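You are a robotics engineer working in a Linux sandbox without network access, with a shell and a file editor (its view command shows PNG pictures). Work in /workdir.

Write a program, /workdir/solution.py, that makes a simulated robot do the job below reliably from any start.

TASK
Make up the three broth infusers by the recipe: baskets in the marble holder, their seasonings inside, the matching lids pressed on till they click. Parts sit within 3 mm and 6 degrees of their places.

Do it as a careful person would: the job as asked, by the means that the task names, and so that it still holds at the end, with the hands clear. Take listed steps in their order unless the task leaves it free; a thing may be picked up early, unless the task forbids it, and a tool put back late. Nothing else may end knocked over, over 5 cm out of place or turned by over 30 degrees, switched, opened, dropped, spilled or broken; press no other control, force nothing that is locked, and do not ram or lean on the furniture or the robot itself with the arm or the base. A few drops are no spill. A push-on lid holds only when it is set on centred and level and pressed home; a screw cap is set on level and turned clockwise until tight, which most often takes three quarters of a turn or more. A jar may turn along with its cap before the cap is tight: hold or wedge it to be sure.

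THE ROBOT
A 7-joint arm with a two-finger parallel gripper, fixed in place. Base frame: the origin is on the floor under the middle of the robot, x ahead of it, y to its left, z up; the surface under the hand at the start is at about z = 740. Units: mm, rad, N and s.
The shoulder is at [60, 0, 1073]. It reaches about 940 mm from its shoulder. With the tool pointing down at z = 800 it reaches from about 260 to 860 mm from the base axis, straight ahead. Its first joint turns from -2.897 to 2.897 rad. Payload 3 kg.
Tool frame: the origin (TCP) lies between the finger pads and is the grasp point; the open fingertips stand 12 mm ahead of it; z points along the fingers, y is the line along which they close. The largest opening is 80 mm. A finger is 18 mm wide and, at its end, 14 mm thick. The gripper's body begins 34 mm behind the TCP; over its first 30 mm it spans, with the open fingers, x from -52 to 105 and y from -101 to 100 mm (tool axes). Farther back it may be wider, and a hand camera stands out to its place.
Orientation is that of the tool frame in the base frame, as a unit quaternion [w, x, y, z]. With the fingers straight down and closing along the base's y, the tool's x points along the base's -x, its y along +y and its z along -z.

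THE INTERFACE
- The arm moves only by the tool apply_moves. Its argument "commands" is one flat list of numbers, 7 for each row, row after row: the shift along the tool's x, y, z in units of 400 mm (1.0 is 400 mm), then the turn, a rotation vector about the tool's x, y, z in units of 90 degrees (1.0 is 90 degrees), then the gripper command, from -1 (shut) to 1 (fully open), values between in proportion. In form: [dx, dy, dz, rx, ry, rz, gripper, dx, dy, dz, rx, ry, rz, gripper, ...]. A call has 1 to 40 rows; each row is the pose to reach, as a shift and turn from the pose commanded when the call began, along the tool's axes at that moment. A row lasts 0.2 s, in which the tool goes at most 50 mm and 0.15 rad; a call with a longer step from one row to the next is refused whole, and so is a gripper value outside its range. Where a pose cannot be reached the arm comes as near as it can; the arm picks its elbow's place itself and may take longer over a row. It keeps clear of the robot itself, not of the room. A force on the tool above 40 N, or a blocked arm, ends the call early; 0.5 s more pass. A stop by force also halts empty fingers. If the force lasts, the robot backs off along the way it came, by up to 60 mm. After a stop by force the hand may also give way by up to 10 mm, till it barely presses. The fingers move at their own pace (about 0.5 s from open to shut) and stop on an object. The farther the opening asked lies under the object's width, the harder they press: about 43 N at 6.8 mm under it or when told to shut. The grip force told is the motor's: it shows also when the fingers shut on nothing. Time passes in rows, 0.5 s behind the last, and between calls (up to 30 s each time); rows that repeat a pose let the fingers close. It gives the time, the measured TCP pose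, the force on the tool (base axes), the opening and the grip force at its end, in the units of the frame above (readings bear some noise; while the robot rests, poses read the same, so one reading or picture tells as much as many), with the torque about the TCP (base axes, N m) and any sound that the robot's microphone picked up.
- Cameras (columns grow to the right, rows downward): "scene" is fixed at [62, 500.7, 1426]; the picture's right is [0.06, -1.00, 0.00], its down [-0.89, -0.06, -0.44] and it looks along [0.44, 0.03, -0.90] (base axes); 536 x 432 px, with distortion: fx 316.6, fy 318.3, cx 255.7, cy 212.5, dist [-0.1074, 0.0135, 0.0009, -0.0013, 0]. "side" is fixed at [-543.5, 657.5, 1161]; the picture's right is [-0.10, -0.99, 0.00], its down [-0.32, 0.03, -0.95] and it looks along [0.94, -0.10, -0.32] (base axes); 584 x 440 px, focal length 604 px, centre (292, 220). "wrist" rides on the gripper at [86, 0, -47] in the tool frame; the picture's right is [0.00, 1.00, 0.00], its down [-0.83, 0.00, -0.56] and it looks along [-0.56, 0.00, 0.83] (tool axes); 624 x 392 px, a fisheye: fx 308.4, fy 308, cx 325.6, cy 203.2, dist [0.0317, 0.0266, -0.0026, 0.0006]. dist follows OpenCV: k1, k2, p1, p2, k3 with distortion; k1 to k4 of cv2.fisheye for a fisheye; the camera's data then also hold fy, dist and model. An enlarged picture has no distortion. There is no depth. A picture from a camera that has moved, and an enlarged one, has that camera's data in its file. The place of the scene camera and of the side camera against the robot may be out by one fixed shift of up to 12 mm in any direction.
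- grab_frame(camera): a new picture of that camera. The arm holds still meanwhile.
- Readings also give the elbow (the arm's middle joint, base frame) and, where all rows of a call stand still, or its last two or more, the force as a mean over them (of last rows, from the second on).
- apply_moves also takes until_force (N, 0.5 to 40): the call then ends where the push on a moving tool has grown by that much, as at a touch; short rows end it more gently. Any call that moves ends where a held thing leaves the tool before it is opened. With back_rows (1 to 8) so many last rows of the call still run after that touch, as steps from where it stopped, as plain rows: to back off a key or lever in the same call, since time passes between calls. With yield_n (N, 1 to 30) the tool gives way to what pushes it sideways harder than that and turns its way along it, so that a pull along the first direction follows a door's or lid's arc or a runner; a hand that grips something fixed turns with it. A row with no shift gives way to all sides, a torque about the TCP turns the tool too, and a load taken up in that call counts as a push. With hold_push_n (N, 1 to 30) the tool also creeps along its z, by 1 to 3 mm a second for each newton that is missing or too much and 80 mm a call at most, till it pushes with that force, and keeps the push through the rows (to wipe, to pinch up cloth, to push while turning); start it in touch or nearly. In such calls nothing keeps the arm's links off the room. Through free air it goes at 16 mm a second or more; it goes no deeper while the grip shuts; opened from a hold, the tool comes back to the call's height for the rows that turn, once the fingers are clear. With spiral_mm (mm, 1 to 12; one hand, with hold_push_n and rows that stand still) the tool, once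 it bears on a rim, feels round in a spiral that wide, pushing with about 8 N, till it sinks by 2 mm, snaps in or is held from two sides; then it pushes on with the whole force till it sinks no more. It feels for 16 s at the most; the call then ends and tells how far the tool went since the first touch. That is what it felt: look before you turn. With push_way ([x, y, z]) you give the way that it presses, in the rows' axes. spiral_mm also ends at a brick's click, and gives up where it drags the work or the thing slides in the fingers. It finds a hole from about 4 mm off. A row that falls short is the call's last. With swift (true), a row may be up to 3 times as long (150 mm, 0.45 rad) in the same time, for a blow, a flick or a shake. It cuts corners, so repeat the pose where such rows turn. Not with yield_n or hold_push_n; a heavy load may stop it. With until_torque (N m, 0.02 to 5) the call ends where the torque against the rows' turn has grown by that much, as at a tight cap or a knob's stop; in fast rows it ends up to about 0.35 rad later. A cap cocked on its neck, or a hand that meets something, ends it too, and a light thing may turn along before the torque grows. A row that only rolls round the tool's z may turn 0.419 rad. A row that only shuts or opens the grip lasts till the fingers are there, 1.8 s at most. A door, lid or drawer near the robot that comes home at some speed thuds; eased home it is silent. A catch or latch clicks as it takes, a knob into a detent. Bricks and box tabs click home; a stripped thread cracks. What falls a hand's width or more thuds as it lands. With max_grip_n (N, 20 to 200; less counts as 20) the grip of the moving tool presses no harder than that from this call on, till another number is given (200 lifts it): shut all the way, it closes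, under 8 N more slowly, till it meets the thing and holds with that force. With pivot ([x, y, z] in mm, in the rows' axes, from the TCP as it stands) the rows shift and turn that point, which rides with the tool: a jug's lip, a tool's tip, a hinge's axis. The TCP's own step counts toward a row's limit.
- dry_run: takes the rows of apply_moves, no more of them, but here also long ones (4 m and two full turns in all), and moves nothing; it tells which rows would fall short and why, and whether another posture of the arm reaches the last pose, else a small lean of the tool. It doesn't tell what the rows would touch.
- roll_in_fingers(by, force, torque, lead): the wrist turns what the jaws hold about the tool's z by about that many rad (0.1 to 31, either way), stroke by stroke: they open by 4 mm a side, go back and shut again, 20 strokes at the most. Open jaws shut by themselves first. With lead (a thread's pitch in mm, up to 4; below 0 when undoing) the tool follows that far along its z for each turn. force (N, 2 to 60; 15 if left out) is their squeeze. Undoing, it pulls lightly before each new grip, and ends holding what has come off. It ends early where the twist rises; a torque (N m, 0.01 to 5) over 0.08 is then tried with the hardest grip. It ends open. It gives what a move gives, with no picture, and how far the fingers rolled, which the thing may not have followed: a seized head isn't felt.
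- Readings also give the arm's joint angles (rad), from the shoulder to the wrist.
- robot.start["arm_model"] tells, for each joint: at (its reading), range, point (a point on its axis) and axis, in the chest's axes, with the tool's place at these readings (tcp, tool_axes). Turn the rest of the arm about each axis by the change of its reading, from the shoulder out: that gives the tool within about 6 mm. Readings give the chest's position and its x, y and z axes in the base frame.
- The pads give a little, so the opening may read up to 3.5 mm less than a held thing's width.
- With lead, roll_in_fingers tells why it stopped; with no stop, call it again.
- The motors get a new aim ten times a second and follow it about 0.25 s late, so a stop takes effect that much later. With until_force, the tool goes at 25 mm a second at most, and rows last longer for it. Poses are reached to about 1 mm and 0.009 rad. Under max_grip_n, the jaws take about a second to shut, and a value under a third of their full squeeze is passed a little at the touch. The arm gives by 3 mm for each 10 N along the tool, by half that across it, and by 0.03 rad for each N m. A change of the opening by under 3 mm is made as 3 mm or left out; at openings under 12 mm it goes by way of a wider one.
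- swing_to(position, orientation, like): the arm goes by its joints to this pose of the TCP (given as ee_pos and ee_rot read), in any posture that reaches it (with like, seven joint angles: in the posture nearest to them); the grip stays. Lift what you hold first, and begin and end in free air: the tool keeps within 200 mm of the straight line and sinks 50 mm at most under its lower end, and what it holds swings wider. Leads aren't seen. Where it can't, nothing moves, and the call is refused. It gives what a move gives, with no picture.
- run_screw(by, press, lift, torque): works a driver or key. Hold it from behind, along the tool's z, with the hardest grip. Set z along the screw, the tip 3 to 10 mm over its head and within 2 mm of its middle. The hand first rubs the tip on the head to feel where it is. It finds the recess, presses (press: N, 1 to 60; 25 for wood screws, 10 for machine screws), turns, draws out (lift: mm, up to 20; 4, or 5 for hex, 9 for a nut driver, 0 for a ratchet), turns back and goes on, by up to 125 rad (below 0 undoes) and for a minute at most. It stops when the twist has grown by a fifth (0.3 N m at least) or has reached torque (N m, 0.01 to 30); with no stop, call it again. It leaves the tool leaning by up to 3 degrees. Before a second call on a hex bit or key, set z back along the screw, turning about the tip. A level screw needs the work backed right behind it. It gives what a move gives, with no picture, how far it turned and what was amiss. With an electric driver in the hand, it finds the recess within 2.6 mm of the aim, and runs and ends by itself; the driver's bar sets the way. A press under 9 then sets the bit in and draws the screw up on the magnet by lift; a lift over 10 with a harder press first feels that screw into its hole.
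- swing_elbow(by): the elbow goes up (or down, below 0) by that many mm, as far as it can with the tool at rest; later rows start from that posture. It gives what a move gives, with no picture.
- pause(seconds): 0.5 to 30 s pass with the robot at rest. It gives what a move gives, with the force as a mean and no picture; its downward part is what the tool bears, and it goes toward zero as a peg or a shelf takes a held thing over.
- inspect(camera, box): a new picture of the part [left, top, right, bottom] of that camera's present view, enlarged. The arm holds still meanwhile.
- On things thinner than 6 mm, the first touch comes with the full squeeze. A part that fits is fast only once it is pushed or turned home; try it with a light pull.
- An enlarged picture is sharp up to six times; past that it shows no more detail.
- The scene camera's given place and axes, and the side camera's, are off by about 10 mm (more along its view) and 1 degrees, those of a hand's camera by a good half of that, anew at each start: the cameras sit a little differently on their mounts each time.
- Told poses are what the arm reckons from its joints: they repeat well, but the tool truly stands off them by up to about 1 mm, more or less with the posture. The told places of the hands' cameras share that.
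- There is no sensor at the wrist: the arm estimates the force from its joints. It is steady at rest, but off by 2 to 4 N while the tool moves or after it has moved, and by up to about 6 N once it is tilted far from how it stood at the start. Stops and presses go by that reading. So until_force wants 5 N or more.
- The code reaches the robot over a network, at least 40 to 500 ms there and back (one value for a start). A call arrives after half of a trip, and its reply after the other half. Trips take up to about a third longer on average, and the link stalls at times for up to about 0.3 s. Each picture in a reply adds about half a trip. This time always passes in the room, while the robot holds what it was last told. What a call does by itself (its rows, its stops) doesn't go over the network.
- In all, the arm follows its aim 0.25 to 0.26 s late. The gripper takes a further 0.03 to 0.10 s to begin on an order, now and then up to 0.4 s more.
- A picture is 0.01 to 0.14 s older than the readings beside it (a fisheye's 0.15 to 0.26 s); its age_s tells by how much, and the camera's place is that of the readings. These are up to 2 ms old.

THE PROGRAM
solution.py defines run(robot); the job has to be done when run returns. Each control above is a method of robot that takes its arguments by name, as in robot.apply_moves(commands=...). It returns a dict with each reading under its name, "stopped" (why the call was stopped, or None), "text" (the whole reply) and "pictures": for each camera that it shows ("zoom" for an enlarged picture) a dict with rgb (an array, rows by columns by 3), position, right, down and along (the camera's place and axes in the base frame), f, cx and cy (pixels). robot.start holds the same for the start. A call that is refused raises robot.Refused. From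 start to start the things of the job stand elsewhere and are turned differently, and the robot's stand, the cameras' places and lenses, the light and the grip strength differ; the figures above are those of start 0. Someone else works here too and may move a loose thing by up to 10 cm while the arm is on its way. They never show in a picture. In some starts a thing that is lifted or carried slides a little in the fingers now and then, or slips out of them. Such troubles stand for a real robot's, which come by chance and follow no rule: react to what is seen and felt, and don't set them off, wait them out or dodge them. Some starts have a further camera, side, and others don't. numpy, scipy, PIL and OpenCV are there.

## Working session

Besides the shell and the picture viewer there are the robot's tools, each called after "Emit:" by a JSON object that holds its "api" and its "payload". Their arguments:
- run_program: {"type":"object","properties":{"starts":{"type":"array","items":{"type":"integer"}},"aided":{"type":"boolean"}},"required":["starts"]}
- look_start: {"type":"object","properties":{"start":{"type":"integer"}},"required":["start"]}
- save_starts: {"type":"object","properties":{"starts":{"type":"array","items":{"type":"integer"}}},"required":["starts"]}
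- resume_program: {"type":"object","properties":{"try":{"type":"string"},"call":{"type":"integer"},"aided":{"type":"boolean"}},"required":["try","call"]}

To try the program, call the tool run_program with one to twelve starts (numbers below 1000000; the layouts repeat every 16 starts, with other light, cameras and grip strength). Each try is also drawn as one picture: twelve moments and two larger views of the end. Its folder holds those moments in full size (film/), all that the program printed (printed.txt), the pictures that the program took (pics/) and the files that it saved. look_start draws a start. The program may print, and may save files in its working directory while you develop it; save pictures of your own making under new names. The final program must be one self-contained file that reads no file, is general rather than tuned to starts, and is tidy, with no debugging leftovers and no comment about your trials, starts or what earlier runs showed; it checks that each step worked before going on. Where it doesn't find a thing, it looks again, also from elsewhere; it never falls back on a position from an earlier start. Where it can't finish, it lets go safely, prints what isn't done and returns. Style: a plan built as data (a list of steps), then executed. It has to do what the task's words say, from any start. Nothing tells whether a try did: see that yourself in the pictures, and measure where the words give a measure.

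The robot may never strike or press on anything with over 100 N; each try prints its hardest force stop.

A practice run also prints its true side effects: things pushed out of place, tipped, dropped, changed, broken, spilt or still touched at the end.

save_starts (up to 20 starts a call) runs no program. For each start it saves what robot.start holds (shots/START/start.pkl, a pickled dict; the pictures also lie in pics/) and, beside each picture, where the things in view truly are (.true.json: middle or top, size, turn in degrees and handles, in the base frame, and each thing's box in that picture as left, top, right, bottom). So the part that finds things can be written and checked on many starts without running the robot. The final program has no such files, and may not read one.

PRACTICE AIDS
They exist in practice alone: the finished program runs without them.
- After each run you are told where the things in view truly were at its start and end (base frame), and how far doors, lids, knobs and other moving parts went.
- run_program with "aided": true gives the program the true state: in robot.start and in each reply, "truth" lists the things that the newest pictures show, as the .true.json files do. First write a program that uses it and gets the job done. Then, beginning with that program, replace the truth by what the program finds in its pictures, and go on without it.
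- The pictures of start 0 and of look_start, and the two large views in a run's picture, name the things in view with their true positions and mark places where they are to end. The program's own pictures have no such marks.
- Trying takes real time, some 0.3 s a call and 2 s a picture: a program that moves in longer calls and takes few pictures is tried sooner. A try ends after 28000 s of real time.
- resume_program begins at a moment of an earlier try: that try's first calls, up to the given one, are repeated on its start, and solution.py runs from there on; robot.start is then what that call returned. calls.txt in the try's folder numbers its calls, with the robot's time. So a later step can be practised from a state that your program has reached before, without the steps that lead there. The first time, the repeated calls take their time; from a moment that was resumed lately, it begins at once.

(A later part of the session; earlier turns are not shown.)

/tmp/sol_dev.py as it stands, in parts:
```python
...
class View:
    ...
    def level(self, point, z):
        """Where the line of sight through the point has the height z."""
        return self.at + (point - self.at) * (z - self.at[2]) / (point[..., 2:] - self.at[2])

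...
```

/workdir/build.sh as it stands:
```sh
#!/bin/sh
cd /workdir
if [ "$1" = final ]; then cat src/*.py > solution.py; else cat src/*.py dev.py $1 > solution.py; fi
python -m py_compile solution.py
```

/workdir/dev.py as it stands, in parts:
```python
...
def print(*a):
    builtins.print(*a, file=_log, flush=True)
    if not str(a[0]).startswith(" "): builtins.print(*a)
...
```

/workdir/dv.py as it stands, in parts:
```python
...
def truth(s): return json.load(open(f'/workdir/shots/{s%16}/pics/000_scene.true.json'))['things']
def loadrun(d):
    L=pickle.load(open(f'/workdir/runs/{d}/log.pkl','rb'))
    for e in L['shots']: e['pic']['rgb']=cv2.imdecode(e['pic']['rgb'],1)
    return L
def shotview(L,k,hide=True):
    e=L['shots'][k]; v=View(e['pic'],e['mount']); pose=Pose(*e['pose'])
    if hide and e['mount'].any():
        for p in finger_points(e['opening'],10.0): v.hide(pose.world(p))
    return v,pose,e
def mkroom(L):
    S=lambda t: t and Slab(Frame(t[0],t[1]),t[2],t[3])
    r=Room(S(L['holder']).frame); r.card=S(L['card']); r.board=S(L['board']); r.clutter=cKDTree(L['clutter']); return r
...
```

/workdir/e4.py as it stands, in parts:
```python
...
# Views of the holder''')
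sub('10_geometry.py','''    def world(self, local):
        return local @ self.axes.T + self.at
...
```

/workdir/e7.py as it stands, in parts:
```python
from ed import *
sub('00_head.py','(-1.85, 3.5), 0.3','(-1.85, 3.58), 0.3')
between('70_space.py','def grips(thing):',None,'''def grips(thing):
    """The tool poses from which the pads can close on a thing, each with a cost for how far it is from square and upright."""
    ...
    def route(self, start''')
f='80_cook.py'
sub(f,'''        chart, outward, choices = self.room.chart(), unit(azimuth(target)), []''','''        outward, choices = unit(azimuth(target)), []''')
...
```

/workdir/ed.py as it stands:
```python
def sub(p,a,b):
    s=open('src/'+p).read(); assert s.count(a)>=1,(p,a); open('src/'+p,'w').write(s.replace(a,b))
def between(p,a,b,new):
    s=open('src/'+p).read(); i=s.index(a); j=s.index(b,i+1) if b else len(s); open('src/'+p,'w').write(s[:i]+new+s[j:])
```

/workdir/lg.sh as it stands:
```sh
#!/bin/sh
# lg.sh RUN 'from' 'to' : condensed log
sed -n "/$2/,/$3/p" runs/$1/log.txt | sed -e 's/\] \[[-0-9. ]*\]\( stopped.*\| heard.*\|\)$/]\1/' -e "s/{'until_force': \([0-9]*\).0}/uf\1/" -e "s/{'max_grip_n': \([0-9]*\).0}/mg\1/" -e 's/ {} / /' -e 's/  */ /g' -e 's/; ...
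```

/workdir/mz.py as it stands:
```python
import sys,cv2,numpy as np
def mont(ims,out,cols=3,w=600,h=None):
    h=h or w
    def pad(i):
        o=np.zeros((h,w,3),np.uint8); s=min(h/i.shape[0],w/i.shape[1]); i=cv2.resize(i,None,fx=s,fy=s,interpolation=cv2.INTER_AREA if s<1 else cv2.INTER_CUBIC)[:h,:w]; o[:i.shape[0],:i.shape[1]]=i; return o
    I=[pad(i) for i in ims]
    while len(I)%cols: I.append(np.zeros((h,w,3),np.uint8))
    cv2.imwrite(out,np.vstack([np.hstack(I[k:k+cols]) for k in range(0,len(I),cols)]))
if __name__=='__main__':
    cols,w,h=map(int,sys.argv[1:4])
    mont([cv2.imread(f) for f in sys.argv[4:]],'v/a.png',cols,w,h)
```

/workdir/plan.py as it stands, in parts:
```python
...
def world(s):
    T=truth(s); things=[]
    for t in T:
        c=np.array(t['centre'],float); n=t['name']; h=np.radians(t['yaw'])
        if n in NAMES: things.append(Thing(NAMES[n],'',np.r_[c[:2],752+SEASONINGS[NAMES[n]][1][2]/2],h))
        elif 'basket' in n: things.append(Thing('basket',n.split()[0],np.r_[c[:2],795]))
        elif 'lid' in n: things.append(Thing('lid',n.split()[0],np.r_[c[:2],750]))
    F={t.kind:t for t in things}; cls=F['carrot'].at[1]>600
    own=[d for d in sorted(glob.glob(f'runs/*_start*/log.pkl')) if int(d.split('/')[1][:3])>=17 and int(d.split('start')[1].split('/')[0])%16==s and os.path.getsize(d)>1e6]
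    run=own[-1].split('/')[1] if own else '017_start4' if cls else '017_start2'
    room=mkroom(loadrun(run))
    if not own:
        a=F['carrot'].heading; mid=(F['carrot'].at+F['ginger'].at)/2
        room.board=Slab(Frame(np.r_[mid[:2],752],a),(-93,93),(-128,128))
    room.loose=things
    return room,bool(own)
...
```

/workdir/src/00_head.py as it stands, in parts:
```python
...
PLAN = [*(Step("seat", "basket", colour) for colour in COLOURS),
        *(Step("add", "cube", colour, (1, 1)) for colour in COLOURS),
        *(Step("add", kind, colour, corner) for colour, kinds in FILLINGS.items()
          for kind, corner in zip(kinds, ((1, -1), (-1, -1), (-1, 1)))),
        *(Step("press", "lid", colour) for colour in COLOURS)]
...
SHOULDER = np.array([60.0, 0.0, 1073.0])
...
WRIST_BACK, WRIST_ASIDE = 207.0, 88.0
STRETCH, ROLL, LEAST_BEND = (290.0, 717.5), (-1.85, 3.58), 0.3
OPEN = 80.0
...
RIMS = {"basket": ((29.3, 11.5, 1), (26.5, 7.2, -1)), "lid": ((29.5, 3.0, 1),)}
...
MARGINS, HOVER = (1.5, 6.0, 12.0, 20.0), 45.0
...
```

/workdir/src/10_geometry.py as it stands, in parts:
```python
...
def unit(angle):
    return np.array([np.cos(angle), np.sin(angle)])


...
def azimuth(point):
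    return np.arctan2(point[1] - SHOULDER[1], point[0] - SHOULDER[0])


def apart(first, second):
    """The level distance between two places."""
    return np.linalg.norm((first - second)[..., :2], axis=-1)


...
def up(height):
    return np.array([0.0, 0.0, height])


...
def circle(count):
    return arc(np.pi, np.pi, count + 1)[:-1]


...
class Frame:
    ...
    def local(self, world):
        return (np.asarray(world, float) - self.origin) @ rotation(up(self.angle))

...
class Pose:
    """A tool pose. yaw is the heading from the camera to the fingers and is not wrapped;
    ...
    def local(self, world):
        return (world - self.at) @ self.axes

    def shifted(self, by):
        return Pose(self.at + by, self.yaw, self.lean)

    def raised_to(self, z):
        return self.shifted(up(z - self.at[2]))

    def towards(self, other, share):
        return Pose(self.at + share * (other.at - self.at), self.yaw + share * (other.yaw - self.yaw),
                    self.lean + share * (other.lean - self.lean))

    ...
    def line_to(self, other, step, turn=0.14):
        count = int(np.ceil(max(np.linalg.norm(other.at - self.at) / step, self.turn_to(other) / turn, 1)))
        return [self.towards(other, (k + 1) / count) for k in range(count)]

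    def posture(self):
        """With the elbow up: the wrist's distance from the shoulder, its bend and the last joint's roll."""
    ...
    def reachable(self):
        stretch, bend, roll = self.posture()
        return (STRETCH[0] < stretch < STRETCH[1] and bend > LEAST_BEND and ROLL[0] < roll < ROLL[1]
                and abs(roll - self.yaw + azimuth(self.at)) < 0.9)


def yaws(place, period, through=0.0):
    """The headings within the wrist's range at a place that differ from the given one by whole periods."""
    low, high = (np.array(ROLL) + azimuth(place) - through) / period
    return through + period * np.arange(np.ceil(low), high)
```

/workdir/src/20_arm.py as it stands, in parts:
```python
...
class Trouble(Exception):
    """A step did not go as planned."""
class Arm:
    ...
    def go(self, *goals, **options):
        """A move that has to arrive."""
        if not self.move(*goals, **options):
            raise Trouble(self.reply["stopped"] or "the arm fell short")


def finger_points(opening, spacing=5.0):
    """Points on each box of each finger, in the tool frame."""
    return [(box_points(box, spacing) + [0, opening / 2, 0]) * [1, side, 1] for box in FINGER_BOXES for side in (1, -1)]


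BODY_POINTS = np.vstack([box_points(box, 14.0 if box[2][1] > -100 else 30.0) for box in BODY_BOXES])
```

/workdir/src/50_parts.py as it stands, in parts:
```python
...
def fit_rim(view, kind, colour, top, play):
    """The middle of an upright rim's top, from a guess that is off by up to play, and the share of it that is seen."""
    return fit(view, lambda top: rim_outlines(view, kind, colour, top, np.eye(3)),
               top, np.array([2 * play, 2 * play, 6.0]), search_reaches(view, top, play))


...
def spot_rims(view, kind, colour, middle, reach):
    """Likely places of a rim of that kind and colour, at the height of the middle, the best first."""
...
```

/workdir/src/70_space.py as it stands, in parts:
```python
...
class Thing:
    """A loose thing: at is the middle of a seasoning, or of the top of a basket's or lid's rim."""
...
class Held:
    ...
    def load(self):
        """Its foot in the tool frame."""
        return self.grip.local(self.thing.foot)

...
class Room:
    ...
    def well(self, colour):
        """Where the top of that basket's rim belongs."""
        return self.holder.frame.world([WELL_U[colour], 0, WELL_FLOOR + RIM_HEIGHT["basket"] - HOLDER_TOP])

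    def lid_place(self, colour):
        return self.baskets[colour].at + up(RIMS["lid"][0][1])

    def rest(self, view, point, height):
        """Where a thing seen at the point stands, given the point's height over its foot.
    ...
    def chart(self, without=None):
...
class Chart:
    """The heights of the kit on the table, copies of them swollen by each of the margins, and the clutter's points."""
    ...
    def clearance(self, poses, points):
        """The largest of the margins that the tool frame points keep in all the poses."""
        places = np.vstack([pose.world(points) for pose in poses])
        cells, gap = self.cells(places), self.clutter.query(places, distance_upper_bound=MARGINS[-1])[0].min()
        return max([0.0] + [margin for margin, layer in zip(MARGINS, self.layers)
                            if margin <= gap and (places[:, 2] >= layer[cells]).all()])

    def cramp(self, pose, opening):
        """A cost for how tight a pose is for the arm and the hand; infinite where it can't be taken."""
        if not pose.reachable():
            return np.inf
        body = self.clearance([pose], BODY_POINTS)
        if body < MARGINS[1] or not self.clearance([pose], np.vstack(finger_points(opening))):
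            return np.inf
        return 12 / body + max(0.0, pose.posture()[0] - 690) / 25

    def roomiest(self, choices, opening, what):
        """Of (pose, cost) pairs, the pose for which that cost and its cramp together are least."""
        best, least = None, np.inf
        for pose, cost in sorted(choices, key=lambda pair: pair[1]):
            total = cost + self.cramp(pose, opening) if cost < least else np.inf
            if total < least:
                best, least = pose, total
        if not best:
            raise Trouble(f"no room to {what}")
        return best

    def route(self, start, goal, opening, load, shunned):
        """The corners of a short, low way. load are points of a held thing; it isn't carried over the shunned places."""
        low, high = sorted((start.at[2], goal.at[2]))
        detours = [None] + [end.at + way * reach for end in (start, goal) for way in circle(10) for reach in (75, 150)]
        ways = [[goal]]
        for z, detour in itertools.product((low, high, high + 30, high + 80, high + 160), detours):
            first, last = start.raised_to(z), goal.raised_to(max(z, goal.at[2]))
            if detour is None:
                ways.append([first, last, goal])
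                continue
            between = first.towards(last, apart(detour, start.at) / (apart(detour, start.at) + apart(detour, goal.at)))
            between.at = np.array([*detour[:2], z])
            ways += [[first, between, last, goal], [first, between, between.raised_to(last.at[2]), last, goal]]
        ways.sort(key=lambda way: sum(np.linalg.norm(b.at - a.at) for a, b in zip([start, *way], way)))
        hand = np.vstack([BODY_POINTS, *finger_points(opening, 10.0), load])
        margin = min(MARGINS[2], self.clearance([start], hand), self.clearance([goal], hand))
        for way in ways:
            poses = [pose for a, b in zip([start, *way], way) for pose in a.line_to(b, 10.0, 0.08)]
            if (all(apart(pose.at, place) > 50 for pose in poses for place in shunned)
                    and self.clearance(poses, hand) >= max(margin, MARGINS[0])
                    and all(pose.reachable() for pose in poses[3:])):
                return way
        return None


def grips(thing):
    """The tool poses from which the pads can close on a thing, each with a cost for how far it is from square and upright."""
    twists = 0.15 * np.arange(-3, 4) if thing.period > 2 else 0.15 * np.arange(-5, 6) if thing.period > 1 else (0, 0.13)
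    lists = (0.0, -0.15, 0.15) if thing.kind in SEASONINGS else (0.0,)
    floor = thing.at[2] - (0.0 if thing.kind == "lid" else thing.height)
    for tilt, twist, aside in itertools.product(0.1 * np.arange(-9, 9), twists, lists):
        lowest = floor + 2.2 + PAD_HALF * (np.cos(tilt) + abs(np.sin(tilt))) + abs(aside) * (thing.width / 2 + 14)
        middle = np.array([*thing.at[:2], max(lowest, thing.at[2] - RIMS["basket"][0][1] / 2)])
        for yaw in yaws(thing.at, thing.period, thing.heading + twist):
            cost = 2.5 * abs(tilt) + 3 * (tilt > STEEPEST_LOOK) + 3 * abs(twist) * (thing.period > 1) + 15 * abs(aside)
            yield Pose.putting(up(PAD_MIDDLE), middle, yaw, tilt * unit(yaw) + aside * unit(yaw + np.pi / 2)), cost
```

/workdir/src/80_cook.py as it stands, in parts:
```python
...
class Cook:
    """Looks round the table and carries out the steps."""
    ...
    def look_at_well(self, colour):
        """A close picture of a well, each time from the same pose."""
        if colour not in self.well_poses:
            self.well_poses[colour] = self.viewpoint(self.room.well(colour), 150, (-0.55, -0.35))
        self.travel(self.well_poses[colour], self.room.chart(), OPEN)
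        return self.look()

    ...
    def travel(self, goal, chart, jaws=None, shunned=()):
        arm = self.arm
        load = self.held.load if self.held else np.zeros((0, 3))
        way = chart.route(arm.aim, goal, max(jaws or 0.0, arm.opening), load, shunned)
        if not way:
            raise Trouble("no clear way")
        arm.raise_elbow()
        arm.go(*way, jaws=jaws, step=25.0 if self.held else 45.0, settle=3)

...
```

```bash
cd /workdir && cat > e8.py <<'E'
from ed import *
sub('00_head.py','STRETCH, ROLL, LEAST_BEND = (290.0, 717.5), (-1.85, 3.58), 0.3','STRETCH, ROLL, LEAST_BEND = (290.0, 717.5), (-2.0, 3.58), 0.3\nHEADINGS = (-2.75, 3.6)')
sub('10_geometry.py','''    """The headings within the wrist's range at a place that differ from the given one by whole periods."""
    low, high = (np.array(ROLL)''','''    """The headings that the wrist may take at a place and that differ from the given one by whole periods."""
    low, high = (np.array(HEADINGS)''')
sub('70_space.py','''        if body < MARGINS[1] or not self.clearance([pose], np.vstack(finger_points(opening))):
            return np.inf
        return 12 / body + max(0.0, pose.posture()[0] - 690) / 25''','''        if not body or not self.clearance([pose], np.vstack(finger_points(opening))):
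            return np.inf
        wound_up = pose.yaw - azimuth(pose.at) < ROLL[0] + 0.15
        return 12 / body + max(0.0, pose.posture()[0] - 690) / 25 + 3 * wound_up''')
E
python e8.py
cat > fake.py <<'E'
"""Kinematic dry run of the whole plan with true places."""
from plan import *
import sys,copy
class R:
    Refused=KeyError
    start=dict(ee_pos=[356.5,329,1066.9],ee_rot=[0,0,1,0],opening=80.,grasp_force=0,wrist_force=[0,0,0])
class FArm(Arm):
    def __init__(s): s.jaws=OPEN; s.clicks=0; s.aim=Pose(np.array([400.,400,1000]),0.8); s.w=0; s.reply=R.start; s.path=0
    pose=property(lambda s:s.aim); opening=property(lambda s:max(s.jaws,s.w)); gripping=property(lambda s:s.jaws<s.w)
    def send(s,rows,**o):
        for r in rows:
            st,b,ro=r.posture()
            if st>719 or not -2.07<ro<3.64: s.bad.append((round(st),round(b,2),round(ro,2)))
        s.aim=rows[-1]; return True
    def pinch(s,w): s.jaws=w-3
    def sink_to(s,g,sl): s.go(g)
    def press_home(s,g): s.go(g); return True
    def raise_elbow(s): pass
class F(Cook):
    def __init__(s,room):
        s.arm=FArm(); s.arm.bad=[]; s.room=room; s.mount=np.zeros(6); s.wanted=[0]*30; s.held=s.taken=s.last_seen=None; s.well_poses={}; s.clicked=set(); s.notes=[]
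    def look(s): return None
    def notice(s,*a): return list(s.room.loose)
    def measure_held(s): pass
    def check_grip(s): s.arm.w=s.held.thing.width
    def release(s): s.arm.w=0; s.arm.jaws=s.held.thing.width+2; Cook.release(s)
    def approach(s,k,c):
        h=Cook.approach(s,k,c); p=h.grip; ch=s.room.chart(without=h.thing); m=ch.clearance([p],BODY_POINTS); y=p.yaw-azimuth(p.at); sd=p.lean@unit(p.yaw+np.pi/2)
        if m<12 or y<-1.85 or p.tilt>.35 or abs(sd)>.01: s.notes.append(f"{k}{c[:1]} r{apart(h.thing.at,SHOULDER):.0f} y{y:.2f} t{p.tilt:.1f} s{sd:.2f} m{m}")
        return h
    def seated(s,st): s.look_at_well(st.colour); s.room.baskets[st.colour]=Thing('basket',st.colour,s.room.well(st.colour)); return True
    def added(s,st): s.look_at_well(st.colour); return True
    def pressed(s,st): s.look_at_well(st.colour); s.room.lids[st.colour]=Thing('lid',st.colour,s.room.lid_place(st.colour)); return True
def fullworld(s):
    room,own=world(s)
    for c,p in LIDS.get(s,{}).items(): room.loose.append(Thing('lid',c,np.r_[p,750.]))
    return room,own
LIDS=pickle.load(open('lids.pkl','rb')) if os.path.exists('lids.pkl') else {}
def play(room,steps=PLAN):
    c=F(room)
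    for st in steps:
        if not any(t.name==(st.kind,st.colour if st.kind in RIMS else '') for t in room.loose): continue
        try:
            getattr(c,st.action)(st); {"seat":c.seated,"add":c.added,"press":c.pressed}[st.action](st)
        except Trouble as t:
            c.notes.append(f"!!{st.kind}{st.colour[0]}: {t}"); c.held=None; c.arm.w=0; c.arm.aim=Pose(np.array([400.,400,1000]),0.8)
            if st.action=='seat': c.seated(st)
        if c.arm.bad: c.notes.append(f"?{st.kind}{st.colour[0]} {c.arm.bad[0]}"); c.arm.bad=[]
    return c.notes
import builtins
exec("def print(*a):\n if not str(a[0]).startswith(' '): builtins.print(*a)",Cook.look.__globals__)
if __name__=='__main__':
    for s in map(int,sys.argv[1:]):
        room,own=fullworld(s); builtins.print(s,'*'*own,' | '.join(play(room)),flush=True)
E
time python fake.py 11 13 14 1
```

```text
11 * basketr r867 y-2.35 t-0.7 s-0.00 m12.0 | !!cubey: no clear way
13 * !!cubey: no clear way | lidy r879 y-2.65 t-0.8 s-0.00 m12.0
14 * cube r857 y-2.38 t-0.6 s-0.00 m12.0 | lidy r852 y0.52 t0.5 s-0.00 m12.0
1 * 
real	0m50.206s
user	0m48.708s
sys	0m1.244s
```

```bash
cd /workdir && cat > t36.py <<'E'
from fake import *
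_route=Chart.route
def route(self,start,goal,opening,load,shunned):
    w=_route(self,start,goal,opening,load,shunned)
    if w is None:
        hand=np.vstack([BODY_POINTS,*finger_points(opening,10.),load])
        for p in (start,goal): builtins.print('  ',p.at,f"y{p.yaw-azimuth(p.at):.2f} t{p.tilt:.2f} s{p.lean@unit(p.yaw+np.pi/2):.2f}",np.round(p.posture(),2),p.reachable(),self.clearance([p],hand),len(load))
        builtins.print('  ',[ (int(q.reachable()),self.clearance([q],hand)) for q in start.line_to(goal,40,.3)])
    return w
Chart.route=route
for s in map(int,sys.argv[1:]):
    room,own=fullworld(s); builtins.print(s,' | '.join(play(room,PLAN[:7])))
E
python t36.py 11 13
```

```text
   [389.14 603.17 869.59] y1.81 t-0.55 s-0.00 [591.86   0.87   1.19] True 20.0 0
   [129.29 826.07 813.76] y2.57 t-0.40 s-0.00 [686.76   0.65   2.29] True 0.0 0
   [(1, 20.0), (1, 20.0), (1, 20.0), (1, 20.0), (1, 20.0), (1, 20.0), (1, 12.0), (1, 0.0), (1, 0.0)]
11 basketr r867 y-2.35 t-0.7 s-0.00 m12.0 | !!cubey: no clear way
   [490.52 560.03 880.81] y-1.44 t-0.35 s-0.00 [633.72   1.05  -1.14] True 20.0 0
   [226.09 852.56 814.05] y3.39 t-0.50 s-0.00 [705.02   0.54   3.58] False 20.0 0
   [(1, 20.0), (1, 20.0), (1, 20.0), (1, 20.0), (1, 20.0), (1, 20.0), (1, 20.0), (1, 20.0), (1, 20.0), (1, 20.0), (1, 20.0), (1, 20.0), (1, 20.0), (1, 12.0), (1, 12.0), (1, 20.0), (1, 20.0), (1, 20.0), (1, 20.0), (0, 20.0)]
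13 !!cubey: no clear way
```

```bash
cd /workdir && cat > e9.py <<'E'
from ed import *
between('70_space.py','    def cramp(self','    def roomiest','''    def cramp(self, pose, opening):
        """A cost for how tight a pose and the way down to it are for the arm and the hand; infinite if it can't be taken."""
        poses = [pose.shifted(up(rise)) for rise in np.linspace(0, HOVER, 5)]
        body = poses[0].reachable() and poses[-1].reachable() and self.clearance(poses, BODY_POINTS)
        if not body or not self.clearance(poses, np.vstack(finger_points(opening))):
            return np.inf
        wound_up = pose.yaw - azimuth(pose.at) < ROLL[0] + 0.15
        return 12 / body + max(0.0, pose.posture()[0] - 690) / 25 + 3 * wound_up

''')
E
python e9.py; time python fake.py 11 13 14 1 2 4 5
```

```text
11 * basketr r867 y-2.35 t-0.7 s-0.00 m12.0 | cube r830 y0.85 t0.3 s0.00 m6.0
13 * lidy r879 y-2.65 t-0.8 s-0.00 m12.0
14 * cube r857 y-2.38 t-0.6 s-0.00 m12.0 | lidy r852 y0.52 t0.5 s-0.00 m12.0
1 * cube r859 y-2.26 t-0.8 s-0.00 m6.0
2 * basketr r861 y0.75 t0.6 s-0.00 m20.0 | !!cubeg: no clear way
4 * 
5 * 
real	1m21.089s
user	1m19.081s
sys	0m1.924s
```

```bash
cd /workdir && python t36.py 2; python - <<'E'
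from dv import *
import matplotlib
E
python - <<'E'
from dv import *
ims=[]
for r in ('021_start11','021_start13','021_start14','021_start1','017_start2','017_start4'):
    L=loadrun(r); room=mkroom(L); H=room.holder.frame; P=H.local(room.clutter.data)
    im=np.zeros((450,600,3),'u1'); px=lambda p:(int(p[0]+720),int(250-p[1]))
    for p in P[np.argsort(P[:,2])]: cv2.circle(im,px(p),1,[int(c) for c in cv2.applyColorMap(np.uint8([[(p[2]+30)*2]]),cv2.COLORMAP_JET)[0,0]],-1)
    for t in truth(int(r.split('start')[1])): cv2.circle(im,px(H.local(t['centre'])),8,(255,255,255),1)
    cv2.putText(im,r,(5,20),0,.7,(0,255,255),2); ims.append(im)
mont(ims,'v/a.png',3,480,360)
E
```

```text
   [740.  326.  811.2] y2.09 t0.00 s0.00 [668.36   0.93   2.09] True 20.0 16
   [733.63  11.21 837.61] y3.04 t0.00 s0.00 [586.41   0.76   3.04] True 12.0 16
   [(1, 20.0), (1, 0.0), (1, 1.5), (1, 1.5), (1, 6.0), (1, 6.0), (1, 12.0), (1, 12.0)]
2 basketr r861 y0.75 t0.6 s-0.00 m20.0 | !!cubeg: no clear wayTraceback (most recent call last):
  File "<stdin>", line 2, in <module>
ModuleNotFoundError: No module named 'matplotlib'
```

View /workdir/v/a.png

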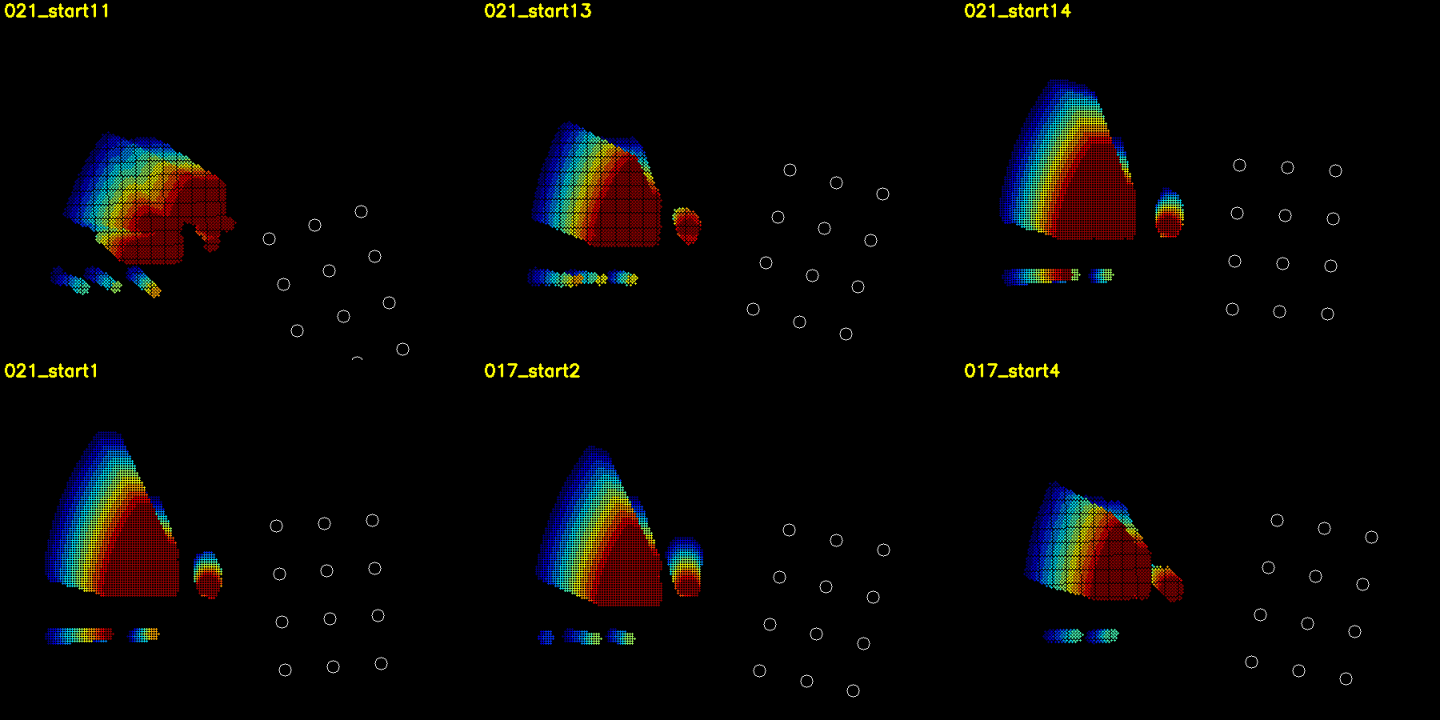

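```bash
cd /workdir && cat > e10.py <<'E'
from ed import *
between('70_space.py','    def roomiest','def grips','''    def roomiest(self, choices, opening, what):
        return cheapest(choices, lambda pose: self.cramp(pose, opening), f"no room to {what}")

    def route(self, start, goal, opening, load, shunned):
        """The corners of a short, low way. load are points of a held thing; it isn't carried over the shunned places."""
        def length(way):
            return sum(np.linalg.norm(b.at - a.at) for a, b in zip([start, *way], way))

        def risk(way):
            poses = [pose for a, b in zip([start, *way], way) for pose in a.line_to(b, 10.0, 0.08)]
            kept = self.clearance(poses[::5], hand) and self.clearance(poses, hand)
            if not kept or not all(pose.reachable() for pose in poses[4:]):
                return np.inf
            over = any(apart(pose.at, place) < 50 for pose in poses for place in shunned)
            return 500 * (max(0.0, margin / kept - 1) + over)

        hand = np.vstack([BODY_POINTS, *finger_points(opening, 10.0), load])
        margin = min(MARGINS[2], self.clearance([start], hand), self.clearance([goal], hand))
        low, high = sorted((start.at[2], goal.at[2]))
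        detours = [end + way * reach for way in circle(10)
                   for end, reach in ((start.at, 75), (start.at, 150), (goal.at, 75), (goal.at, 150), ((start.at + goal.at) / 2, 180))]
        ways = [[goal]]
        for z in (low, high, high + 30, high + 80, high + 160):
            first, last = start.raised_to(z), goal.raised_to(max(z, goal.at[2]))
            ways.append([first, last, goal])
            for detour in detours:
                between = first.towards(last, apart(detour, start.at) / (apart(detour, start.at) + apart(detour, goal.at)))
                between.at = np.array([*detour[:2], z])
                ways += [[first, between, last, goal], [first, between, between.raised_to(last.at[2]), last, goal]]
        return cheapest([(way, length(way)) for way in ways], risk, "no clear way")


def cheapest(choices, surcharge, failure):
    """Of (choice, cost) pairs, the choice for which the cost and its surcharge together are least."""
    best, least = None, np.inf
    for choice, cost in sorted(choices, key=lambda pair: pair[1]):
        total = cost + surcharge(choice) if cost < least else np.inf
        if total < least:
            best, least = choice, total
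    if best is None:
        raise Trouble(failure)
    return best


''')
sub('80_cook.py','''        if not way:
            raise Trouble("no clear way")
''','')
E
python e10.py
cat > lids.py <<'E'
from dv import *
import os
out={}
for d in sorted(glob.glob('runs/*_start*/log.pkl')):
    r=d.split('/')[1]; s=int(r.split('start')[1])%16
    if int(r[:3])<17 or s in out and len(out[s])==2: continue
    L=loadrun(r)
    if 'holder' not in L: continue
    room=mkroom(L); res={}
    for k,e in enumerate(L['shots'][:14]):
        if not e['mount'].any() or e['step']: continue
        v,p,_=shotview(L,k)
        for c in ('red','green'):
            for g in spot_rims(v,'lid',c,np.r_[v.at[:2],750],330):
                g=room.rest(v,g,10)
                if g is None or g[2]>751: continue
                top,sh=fit_rim(v,'lid',c,g,5.)
                if sh>0.8 and c not in res: res[c]=v.level(top,750)[:2]
    if res: out[s]=res
pickle.dump(out,open('lids.pkl','wb')); print({s:len(r) for s,r in out.items()})
E
python lids.py; (python fake.py 11 13 14 & python fake.py 1 2 4 5; wait)
```

```text
{1: 2, 2: 2, 4: 2, 5: 2, 11: 2, 13: 2, 14: 2}
11 * basketr r867 y-2.35 t-0.7 s-0.00 m12.0 | cube r830 y0.85 t0.3 s0.00 m6.0
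1 * cube r859 y-2.26 t-0.8 s-0.00 m6.0
13 * lidy r879 y-2.65 t-0.8 s-0.00 m12.0
2 * basketr r861 y0.75 t0.6 s-0.00 m20.0
4 * 
14 * cube r857 y-2.38 t-0.6 s-0.00 m12.0 | lidy r852 y0.52 t0.5 s-0.00 m12.0
5 * 
```

```bash
cd /workdir && ./build.sh; ./lg.sh 021_start13 '== add the cube of the green' '== add the cube of the red' 32
```

```text
 == add the cube of the green infuser cpu 23
 75 t186 6 j32 [281.6 747.3 790.6] err [ -3.8 -3.6 -22.1] y2.08 l0.20 o31.7 g0 [ 1. -2. -1.]
 76 look 22
 77 t189 4 j32 [281.2 746.4 790.8] err [ -3.4 -3.4 -21.9] y2.08 l0.20 o31.7 g0 [-0. -2. 0.]
 78 t191 11 {'until_force': 8.0, 'max_grip_n': 20.0} j32 [280.3 746.6 765.9] err [-4.3 -3.2 -1.8] y2.10 l0.21 o31.7 g0 [-2. -0. -0.] stopped in row 8:
Could not add the cube of the green infuser: stopped in row 8: the force on the tool changed by as much as was asked
 79 t193 5 j32 [280.7 745.5 839.1] err [ 0.4 -1.1 -0.9] y2.10 l0.21 o31.7 g0 [-1. -2. -0.]
 80 t197 16 j32 [254.4 802. 813.9] err [0.1 0.4 0.6] y3.43 l0.30 o31.7 g0 [ 1. 0. -1.]
 81 look 23
 82 elbow t200 [-0.4 0.4 0.3] [ 207. 289. 1112.] [ 157. 305. 1137.] [ 1.2 1.1 0.2 1.1 -0.1 0.7 -3.5] None
 83 t202 4 j32 [256.2 801.2 813.6] err [-0.2 0.4 0.3] y3.40 l0.30 o31.7 g0 [-0. -1. -1.]
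 84 t205 12 {'until_force': 8.0, 'max_grip_n': 20.0} j32 [256.6 801. 767.6] err [ 0.2 0.2 -0.7] y3.40 l0.30 o31.7 g0 [ 2. -0. -0.]
 85 t207 1 j0 [256.6 801. 767.7] err [0. 0. 0.1] y3.40 l0.30 o13.3 g22 [ 2. -0. -0.]
 86 t209 4 j0 [256.4 800.9 813.7] err [-0. 0.1 0.4] y3.40 l0.30 o12.6 g18 [ 1. 1. -2.]
 87 t214 23 j0 [505.8 525.1 838.8] err [-2.2 -1.6 -0.8] y2.81 l0.30 o12.6 g19 [-1. 1. -1.]
 88 t216 6 uf8 j0 [506.1 524.9 820.9] err [-1.9 -1.8 -0.7] y2.81 l0.30 o12.6 g18 [-2. 0. -2.]
 89 t218 2 j27 [506. 524.9 820.9] err [-2. -1.8 -0.7] y2.81 l0.30 o26.6 g0 [-2. 0. -2.]
 90 t219 3 j27 [506.2 525.1 865.7] err [-1.8 -1.6 -0.9] y2.81 l0.30 o26.6 g0 [-0. 0. -1.]
 91 t222 7 j80 [434.3 516.6 880.7] err [-2. -1.7 -0.1] y2.34 l0.35 o79.9 g0 [ 0. -1. -2.]
 92 look 24
 basket [91.8 -0.8 35.3] 0.98
 changed 325
 == add the cube of the red infuser cpu 25
```

Emit:
{"api": "run_program", "payload": {"starts": [11,13,14,2]}}

```text
start 11: the program ran to its end; ended at 319 s after 143 calls; force stops 0; side effects: none; picture: runs/022_start11/film.png
truly, at the start (base frame, mm): yellow infuser basket middle [575.0, 439.0, 767.0], turned -27.0 degrees; bouillon cube middle [130.0, 827.0, 759.0], turned -46.0 degrees; ginger chunk middle [155.0, 746.0, 760.0], turned -33.0 degrees; lime chunk middle [180.0, 665.0, 761.0], turned -20.0 degrees; spring onion chunk middle [45.0, 668.0, 760.0], turned -7.0 degrees; red infuser basket middle [673.0, 613.0, 767.0], turned -27.0 degrees; bouillon cube middle [183.0, 799.0, 759.0], turned -44.0 degrees; small peeled clove middle [74.0, 721.0, 760.0], turned -31.0 degrees; lemongrass chunk middle [151.0, 612.0, 759.0], turned -18.0 degrees; red cherry pepper middle [208.0, 718.0, 760.0], turned -5.0 degrees; green infuser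 basket middle [430.0, 389.0, 767.0], turned -28.0 degrees; bouillon cube middle [236.0, 770.0, 759.0], turned -42.0 degrees; carrot chunk middle [127.0, 693.0, 759.0], turned -29.0 degrees; mushroom cap middle [98.0, 640.0, 760.0], turned -16.0 degrees; small shallot middle [102.0, 774.0, 760.0], turned -53.0 degrees; yellow infuser lid middle [749.0, 475.0, 755.0], turned -29.0 degrees
truly, at the end (base frame, mm): yellow infuser basket middle [575.0, 439.0, 767.0], turned -27.0 degrees; bouillon cube middle [130.0, 827.0, 759.0], turned -46.0 degrees; ginger chunk middle [155.0, 746.0, 760.0], turned -33.0 degrees; lime chunk middle [180.0, 665.0, 761.0], turned -20.0 degrees; spring onion chunk middle [45.0, 668.0, 760.0], turned -7.0 degrees; red infuser basket middle [673.0, 613.0, 767.0], turned -27.0 degrees; bouillon cube middle [183.0, 799.0, 759.0], turned -44.0 degrees; small peeled clove middle [74.0, 721.0, 760.0], turned -31.0 degrees; lemongrass chunk middle [151.0, 612.0, 759.0], turned -18.0 degrees; red cherry pepper middle [208.0, 718.0, 760.0], turned -5.0 degrees; green infuser basket middle [404.0, 396.0, 769.0], turned -45.0 degrees; bouillon cube middle [236.0, 770.0, 759.0], turned -42.0 degrees; carrot chunk middle [127.0, 693.0, 759.0], turned -29.0 degrees; mushroom cap middle [98.0, 640.0, 760.0], turned -16.0 degrees; small shallot middle [102.0, 774.0, 760.0], turned -53.0 degrees; yellow infuser lid middle [749.0, 475.0, 755.0], turned -29.0 degrees
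Could not seat the basket of the green infuser: stopped in row 6: the held thing left the tool; the commanded pose is now the measured one.
Could not seat the basket of the green infuser: the basket is not to be seen.
Could not seat the basket of the green infuser: the basket is not to be seen.
Could not seat the basket of the green infuser: the basket is not to be seen.
Could not seat the basket of the green infuser: the basket is not to be seen.
Not done: seat the basket of the green infuser.
Not done: seat the basket of the red infuser.
Not done: seat the basket of the yellow infuser.
Not done: add the cube of the green infuser.
Not done: add the cube of the red infuser.
Not done: add the cube of the yellow infuser.
Not done: add the spring onion of the yellow infuser.
Not done: add the lime of the yellow infuser.
Not done: add the ginger of the yellow infuser.
Not done: add the chilli of the red infuser.
Not done: add the lemongrass of the red infuser.
Not done: add the garlic of the red infuser.
Not done: add the shallot of the green infuser.
Not done: add the mushroom of the green infuser.
Not done: add the carrot of the green infuser.
Not done: press the lid of the green infuser.
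Not done: press the lid of the red infuser.
Not done: press the lid of the yellow infuser.

start 13: the program ran to its end; ended at 574 s after 276 calls; force stops 0; side effects: inf mushroom broken; picture: runs/022_start13/film.png
truly, at the start (base frame, mm): yellow infuser basket middle [568.0, 440.0, 767.0], turned -42.0 degrees; bouillon cube middle [226.0, 854.0, 759.0], turned -78.0 degrees; ginger chunk middle [205.0, 772.0, 760.0], turned -65.0 degrees; lime chunk middle [183.0, 690.0, 761.0], turned -52.0 degrees; spring onion chunk middle [71.0, 763.0, 760.0], turned -39.0 degrees; red infuser basket middle [637.0, 488.0, 767.0], turned -52.0 degrees; bouillon cube middle [256.0, 802.0, 759.0], turned -76.0 degrees; small peeled clove middle [123.0, 793.0, 760.0], turned -63.0 degrees; lemongrass chunk middle [131.0, 659.0, 759.0], turned -50.0 degrees; red cherry pepper middle [235.0, 720.0, 760.0], turned -37.0 degrees; green infuser basket middle [527.0, 373.0, 767.0], turned -44.0 degrees; bouillon cube middle [287.0, 750.0, 759.0], turned -74.0 degrees; carrot chunk middle [153.0, 741.0, 759.0], turned -61.0 degrees; mushroom cap middle [101.0, 711.0, 760.0], turned -48.0 degrees; small shallot middle [174.0, 823.0, 760.0], turned -85.0 degrees; yellow infuser lid middle [741.0, 555.0, 755.0], turned -65.0 degrees
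truly, at the end (base frame, mm): yellow infuser basket middle [370.0, 656.0, 777.0], turned -42.0 degrees; bouillon cube middle [377.0, 662.0, 761.0], turned -149.0 degrees; ginger chunk middle [369.0, 665.0, 777.0], turned -124.0 degrees; lime chunk middle [360.0, 658.0, 763.0], turned -57.0 degrees; spring onion chunk middle [377.0, 645.0, 762.0], turned 19.0 degrees; red infuser basket middle [436.0, 592.0, 777.0], turned -49.0 degrees; bouillon cube middle [450.0, 591.0, 761.0], turned -147.0 degrees; small peeled clove middle [446.0, 607.0, 764.0], turned 17.0 degrees; lemongrass chunk middle [423.0, 591.0, 761.0], turned -127.0 degrees; red cherry pepper middle [436.0, 579.0, 763.0], turned 36.0 degrees; green infuser basket middle [501.0, 527.0, 777.0], turned -44.0 degrees; bouillon cube middle [511.0, 524.0, 761.0], turned -61.0 degrees; carrot chunk middle [153.0, 741.0, 759.0], turned -61.0 degrees; mushroom cap middle [101.0, 711.0, 760.0], turned -47.0 degrees; small shallot middle [493.0, 535.0, 762.0], turned -36.0 degrees; yellow infuser lid middle [741.0, 555.0, 755.0], turned -65.0 degrees
Could not add the mushroom of the green infuser: stopped in row 1: the held thing left the tool; the commanded pose is now the measured one.
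Could not add the mushroom of the green infuser: the mushroom is not in the fingers.
Could not add the mushroom of the green infuser: the mushroom is not in the fingers.
Could not add the mushroom of the green infuser: the mushroom is not in the fingers.
Could not add the mushroom of the green infuser: the mushroom is not in the fingers.
Not done: add the mushroom of the green infuser.
Not done: add the carrot of the green infuser.
Not done: press the lid of the green infuser.
Not done: press the lid of the red infuser.
Not done: press the lid of the yellow infuser.

start 14: the program ran to its end; ended at 569 s after 285 calls; force stops 0; side effects: none; picture: runs/022_start14/film.png
truly, at the start (base frame, mm): yellow infuser basket middle [728.0, -88.0, 767.0], turned -110.0 degrees; bouillon cube middle [769.0, 481.0, 759.0], turned -111.0 degrees; ginger chunk middle [706.0, 424.0, 760.0], turned -98.0 degrees; lime chunk middle [643.0, 367.0, 761.0], turned -85.0 degrees; spring onion chunk middle [589.0, 490.0, 760.0], turned -72.0 degrees; red infuser basket middle [814.0, -97.0, 767.0], turned -87.0 degrees; bouillon cube middle [766.0, 421.0, 759.0], turned -109.0 degrees; small peeled clove middle [649.0, 487.0, 760.0], turned -96.0 degrees; lemongrass chunk middle [583.0, 371.0, 759.0], turned -83.0 degrees; red cherry pepper middle [702.0, 364.0, 760.0], turned -70.0 degrees; green infuser basket middle [526.0, -6.0, 767.0], turned -100.0 degrees; bouillon cube middle [762.0, 361.0, 759.0], turned -107.0 degrees; carrot chunk middle [646.0, 427.0, 759.0], turned -94.0 degrees; mushroom cap middle [586.0, 431.0, 760.0], turned -81.0 degrees; small shallot middle [709.0, 484.0, 760.0], turned -118.0 degrees; yellow infuser lid middle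 [905.0, -110.0, 755.0], turned -82.0 degrees
truly, at the end (base frame, mm): yellow infuser basket middle [727.0, 202.0, 777.0], turned -105.0 degrees; bouillon cube middle [734.0, 200.0, 761.0], turned -110.0 degrees; ginger chunk middle [736.0, 217.0, 765.0], turned 146.0 degrees; lime chunk middle [714.0, 209.0, 767.0], turned -117.0 degrees; spring onion chunk middle [724.0, 186.0, 762.0], turned -20.0 degrees; red infuser basket middle [727.0, 110.0, 777.0], turned -88.0 degrees; bouillon cube middle [736.0, 102.0, 761.0], turned -177.0 degrees; small peeled clove middle [743.0, 119.0, 766.0], turned -145.0 degrees; lemongrass chunk middle [723.0, 126.0, 762.0], turned 11.0 degrees; red cherry pepper middle [719.0, 94.0, 764.0], turned -61.0 degrees; green infuser basket middle [727.0, 18.0, 777.0], turned -101.0 degrees; bouillon cube middle [740.0, 26.0, 761.0], turned 96.0 degrees; carrot chunk middle [737.0, 9.0, 764.0], turned 6.0 degrees; mushroom cap middle [721.0, 35.0, 764.0], turned 22.0 degrees; small shallot middle [715.0, 5.0, 763.0], turned 172.0 degrees; yellow infuser lid middle [727.0, 202.0, 813.0], turned 12.0 degrees

start 2: the program ran to its end; ended at 562 s after 297 calls; force stops 0; side effects: none; picture: runs/022_start2/film.png
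truly, at the start (base frame, mm): yellow infuser basket middle [723.0, -107.0, 767.0], turned -96.0 degrees; bouillon cube middle [765.0, 444.0, 759.0], turned -120.0 degrees; ginger chunk middle [694.0, 398.0, 760.0], turned -107.0 degrees; lime chunk middle [623.0, 351.0, 761.0], turned -94.0 degrees; spring onion chunk middle [589.0, 481.0, 760.0], turned -81.0 degrees; red infuser basket middle [917.0, -81.0, 767.0], turned -112.0 degrees; bouillon cube middle [752.0, 385.0, 759.0], turned -118.0 degrees; small peeled clove middle [647.0, 468.0, 760.0], turned -105.0 degrees; lemongrass chunk middle [564.0, 364.0, 759.0], turned -92.0 degrees; red cherry pepper middle [681.0, 339.0, 760.0], turned -79.0 degrees; green infuser basket middle [528.0, -55.0, 767.0], turned -95.0 degrees; bouillon cube middle [740.0, 326.0, 759.0], turned -116.0 degrees; carrot chunk middle [635.0, 410.0, 759.0], turned -103.0 degrees; mushroom cap middle [576.0, 422.0, 760.0], turned -90.0 degrees; small shallot middle [706.0, 456.0, 760.0], turned -127.0 degrees; yellow infuser lid middle [888.0, -169.0, 755.0], turned -87.0 degrees
truly, at the end (base frame, mm): yellow infuser basket middle [726.0, 202.0, 777.0], turned -94.0 degrees; bouillon cube middle [735.0, 193.0, 761.0], turned 167.0 degrees; ginger chunk middle [741.0, 213.0, 763.0], turned 123.0 degrees; lime chunk middle [722.0, 211.0, 763.0], turned -99.0 degrees; spring onion chunk middle [708.0, 196.0, 764.0], turned -102.0 degrees; red infuser basket middle [726.0, 110.0, 777.0], turned -8.0 degrees; bouillon cube middle [734.0, 103.0, 761.0], turned -95.0 degrees; small peeled clove middle [718.0, 95.0, 761.0], turned 134.0 degrees; lemongrass chunk middle [736.0, 124.0, 765.0], turned 5.0 degrees; red cherry pepper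 middle [710.0, 117.0, 762.0], turned 111.0 degrees; green infuser basket middle [727.0, 18.0, 777.0], turned -95.0 degrees; bouillon cube middle [736.0, 10.0, 761.0], turned -107.0 degrees; carrot chunk middle [729.0, 33.0, 764.0], turned 161.0 degrees; mushroom cap middle [716.0, 4.0, 764.0], turned -19.0 degrees; small shallot middle [712.0, 22.0, 761.0], turned -61.0 degrees; yellow infuser lid middle [726.0, 202.0, 813.0], turned -87.0 degrees
Could not seat the basket of the yellow infuser: stopped in row 5: the force on the tool changed by as much as was asked; the commanded pose now lies on the row's line, as far along as the tool got.
Could not seat the basket of the yellow infuser: the basket is not in the fingers.
```

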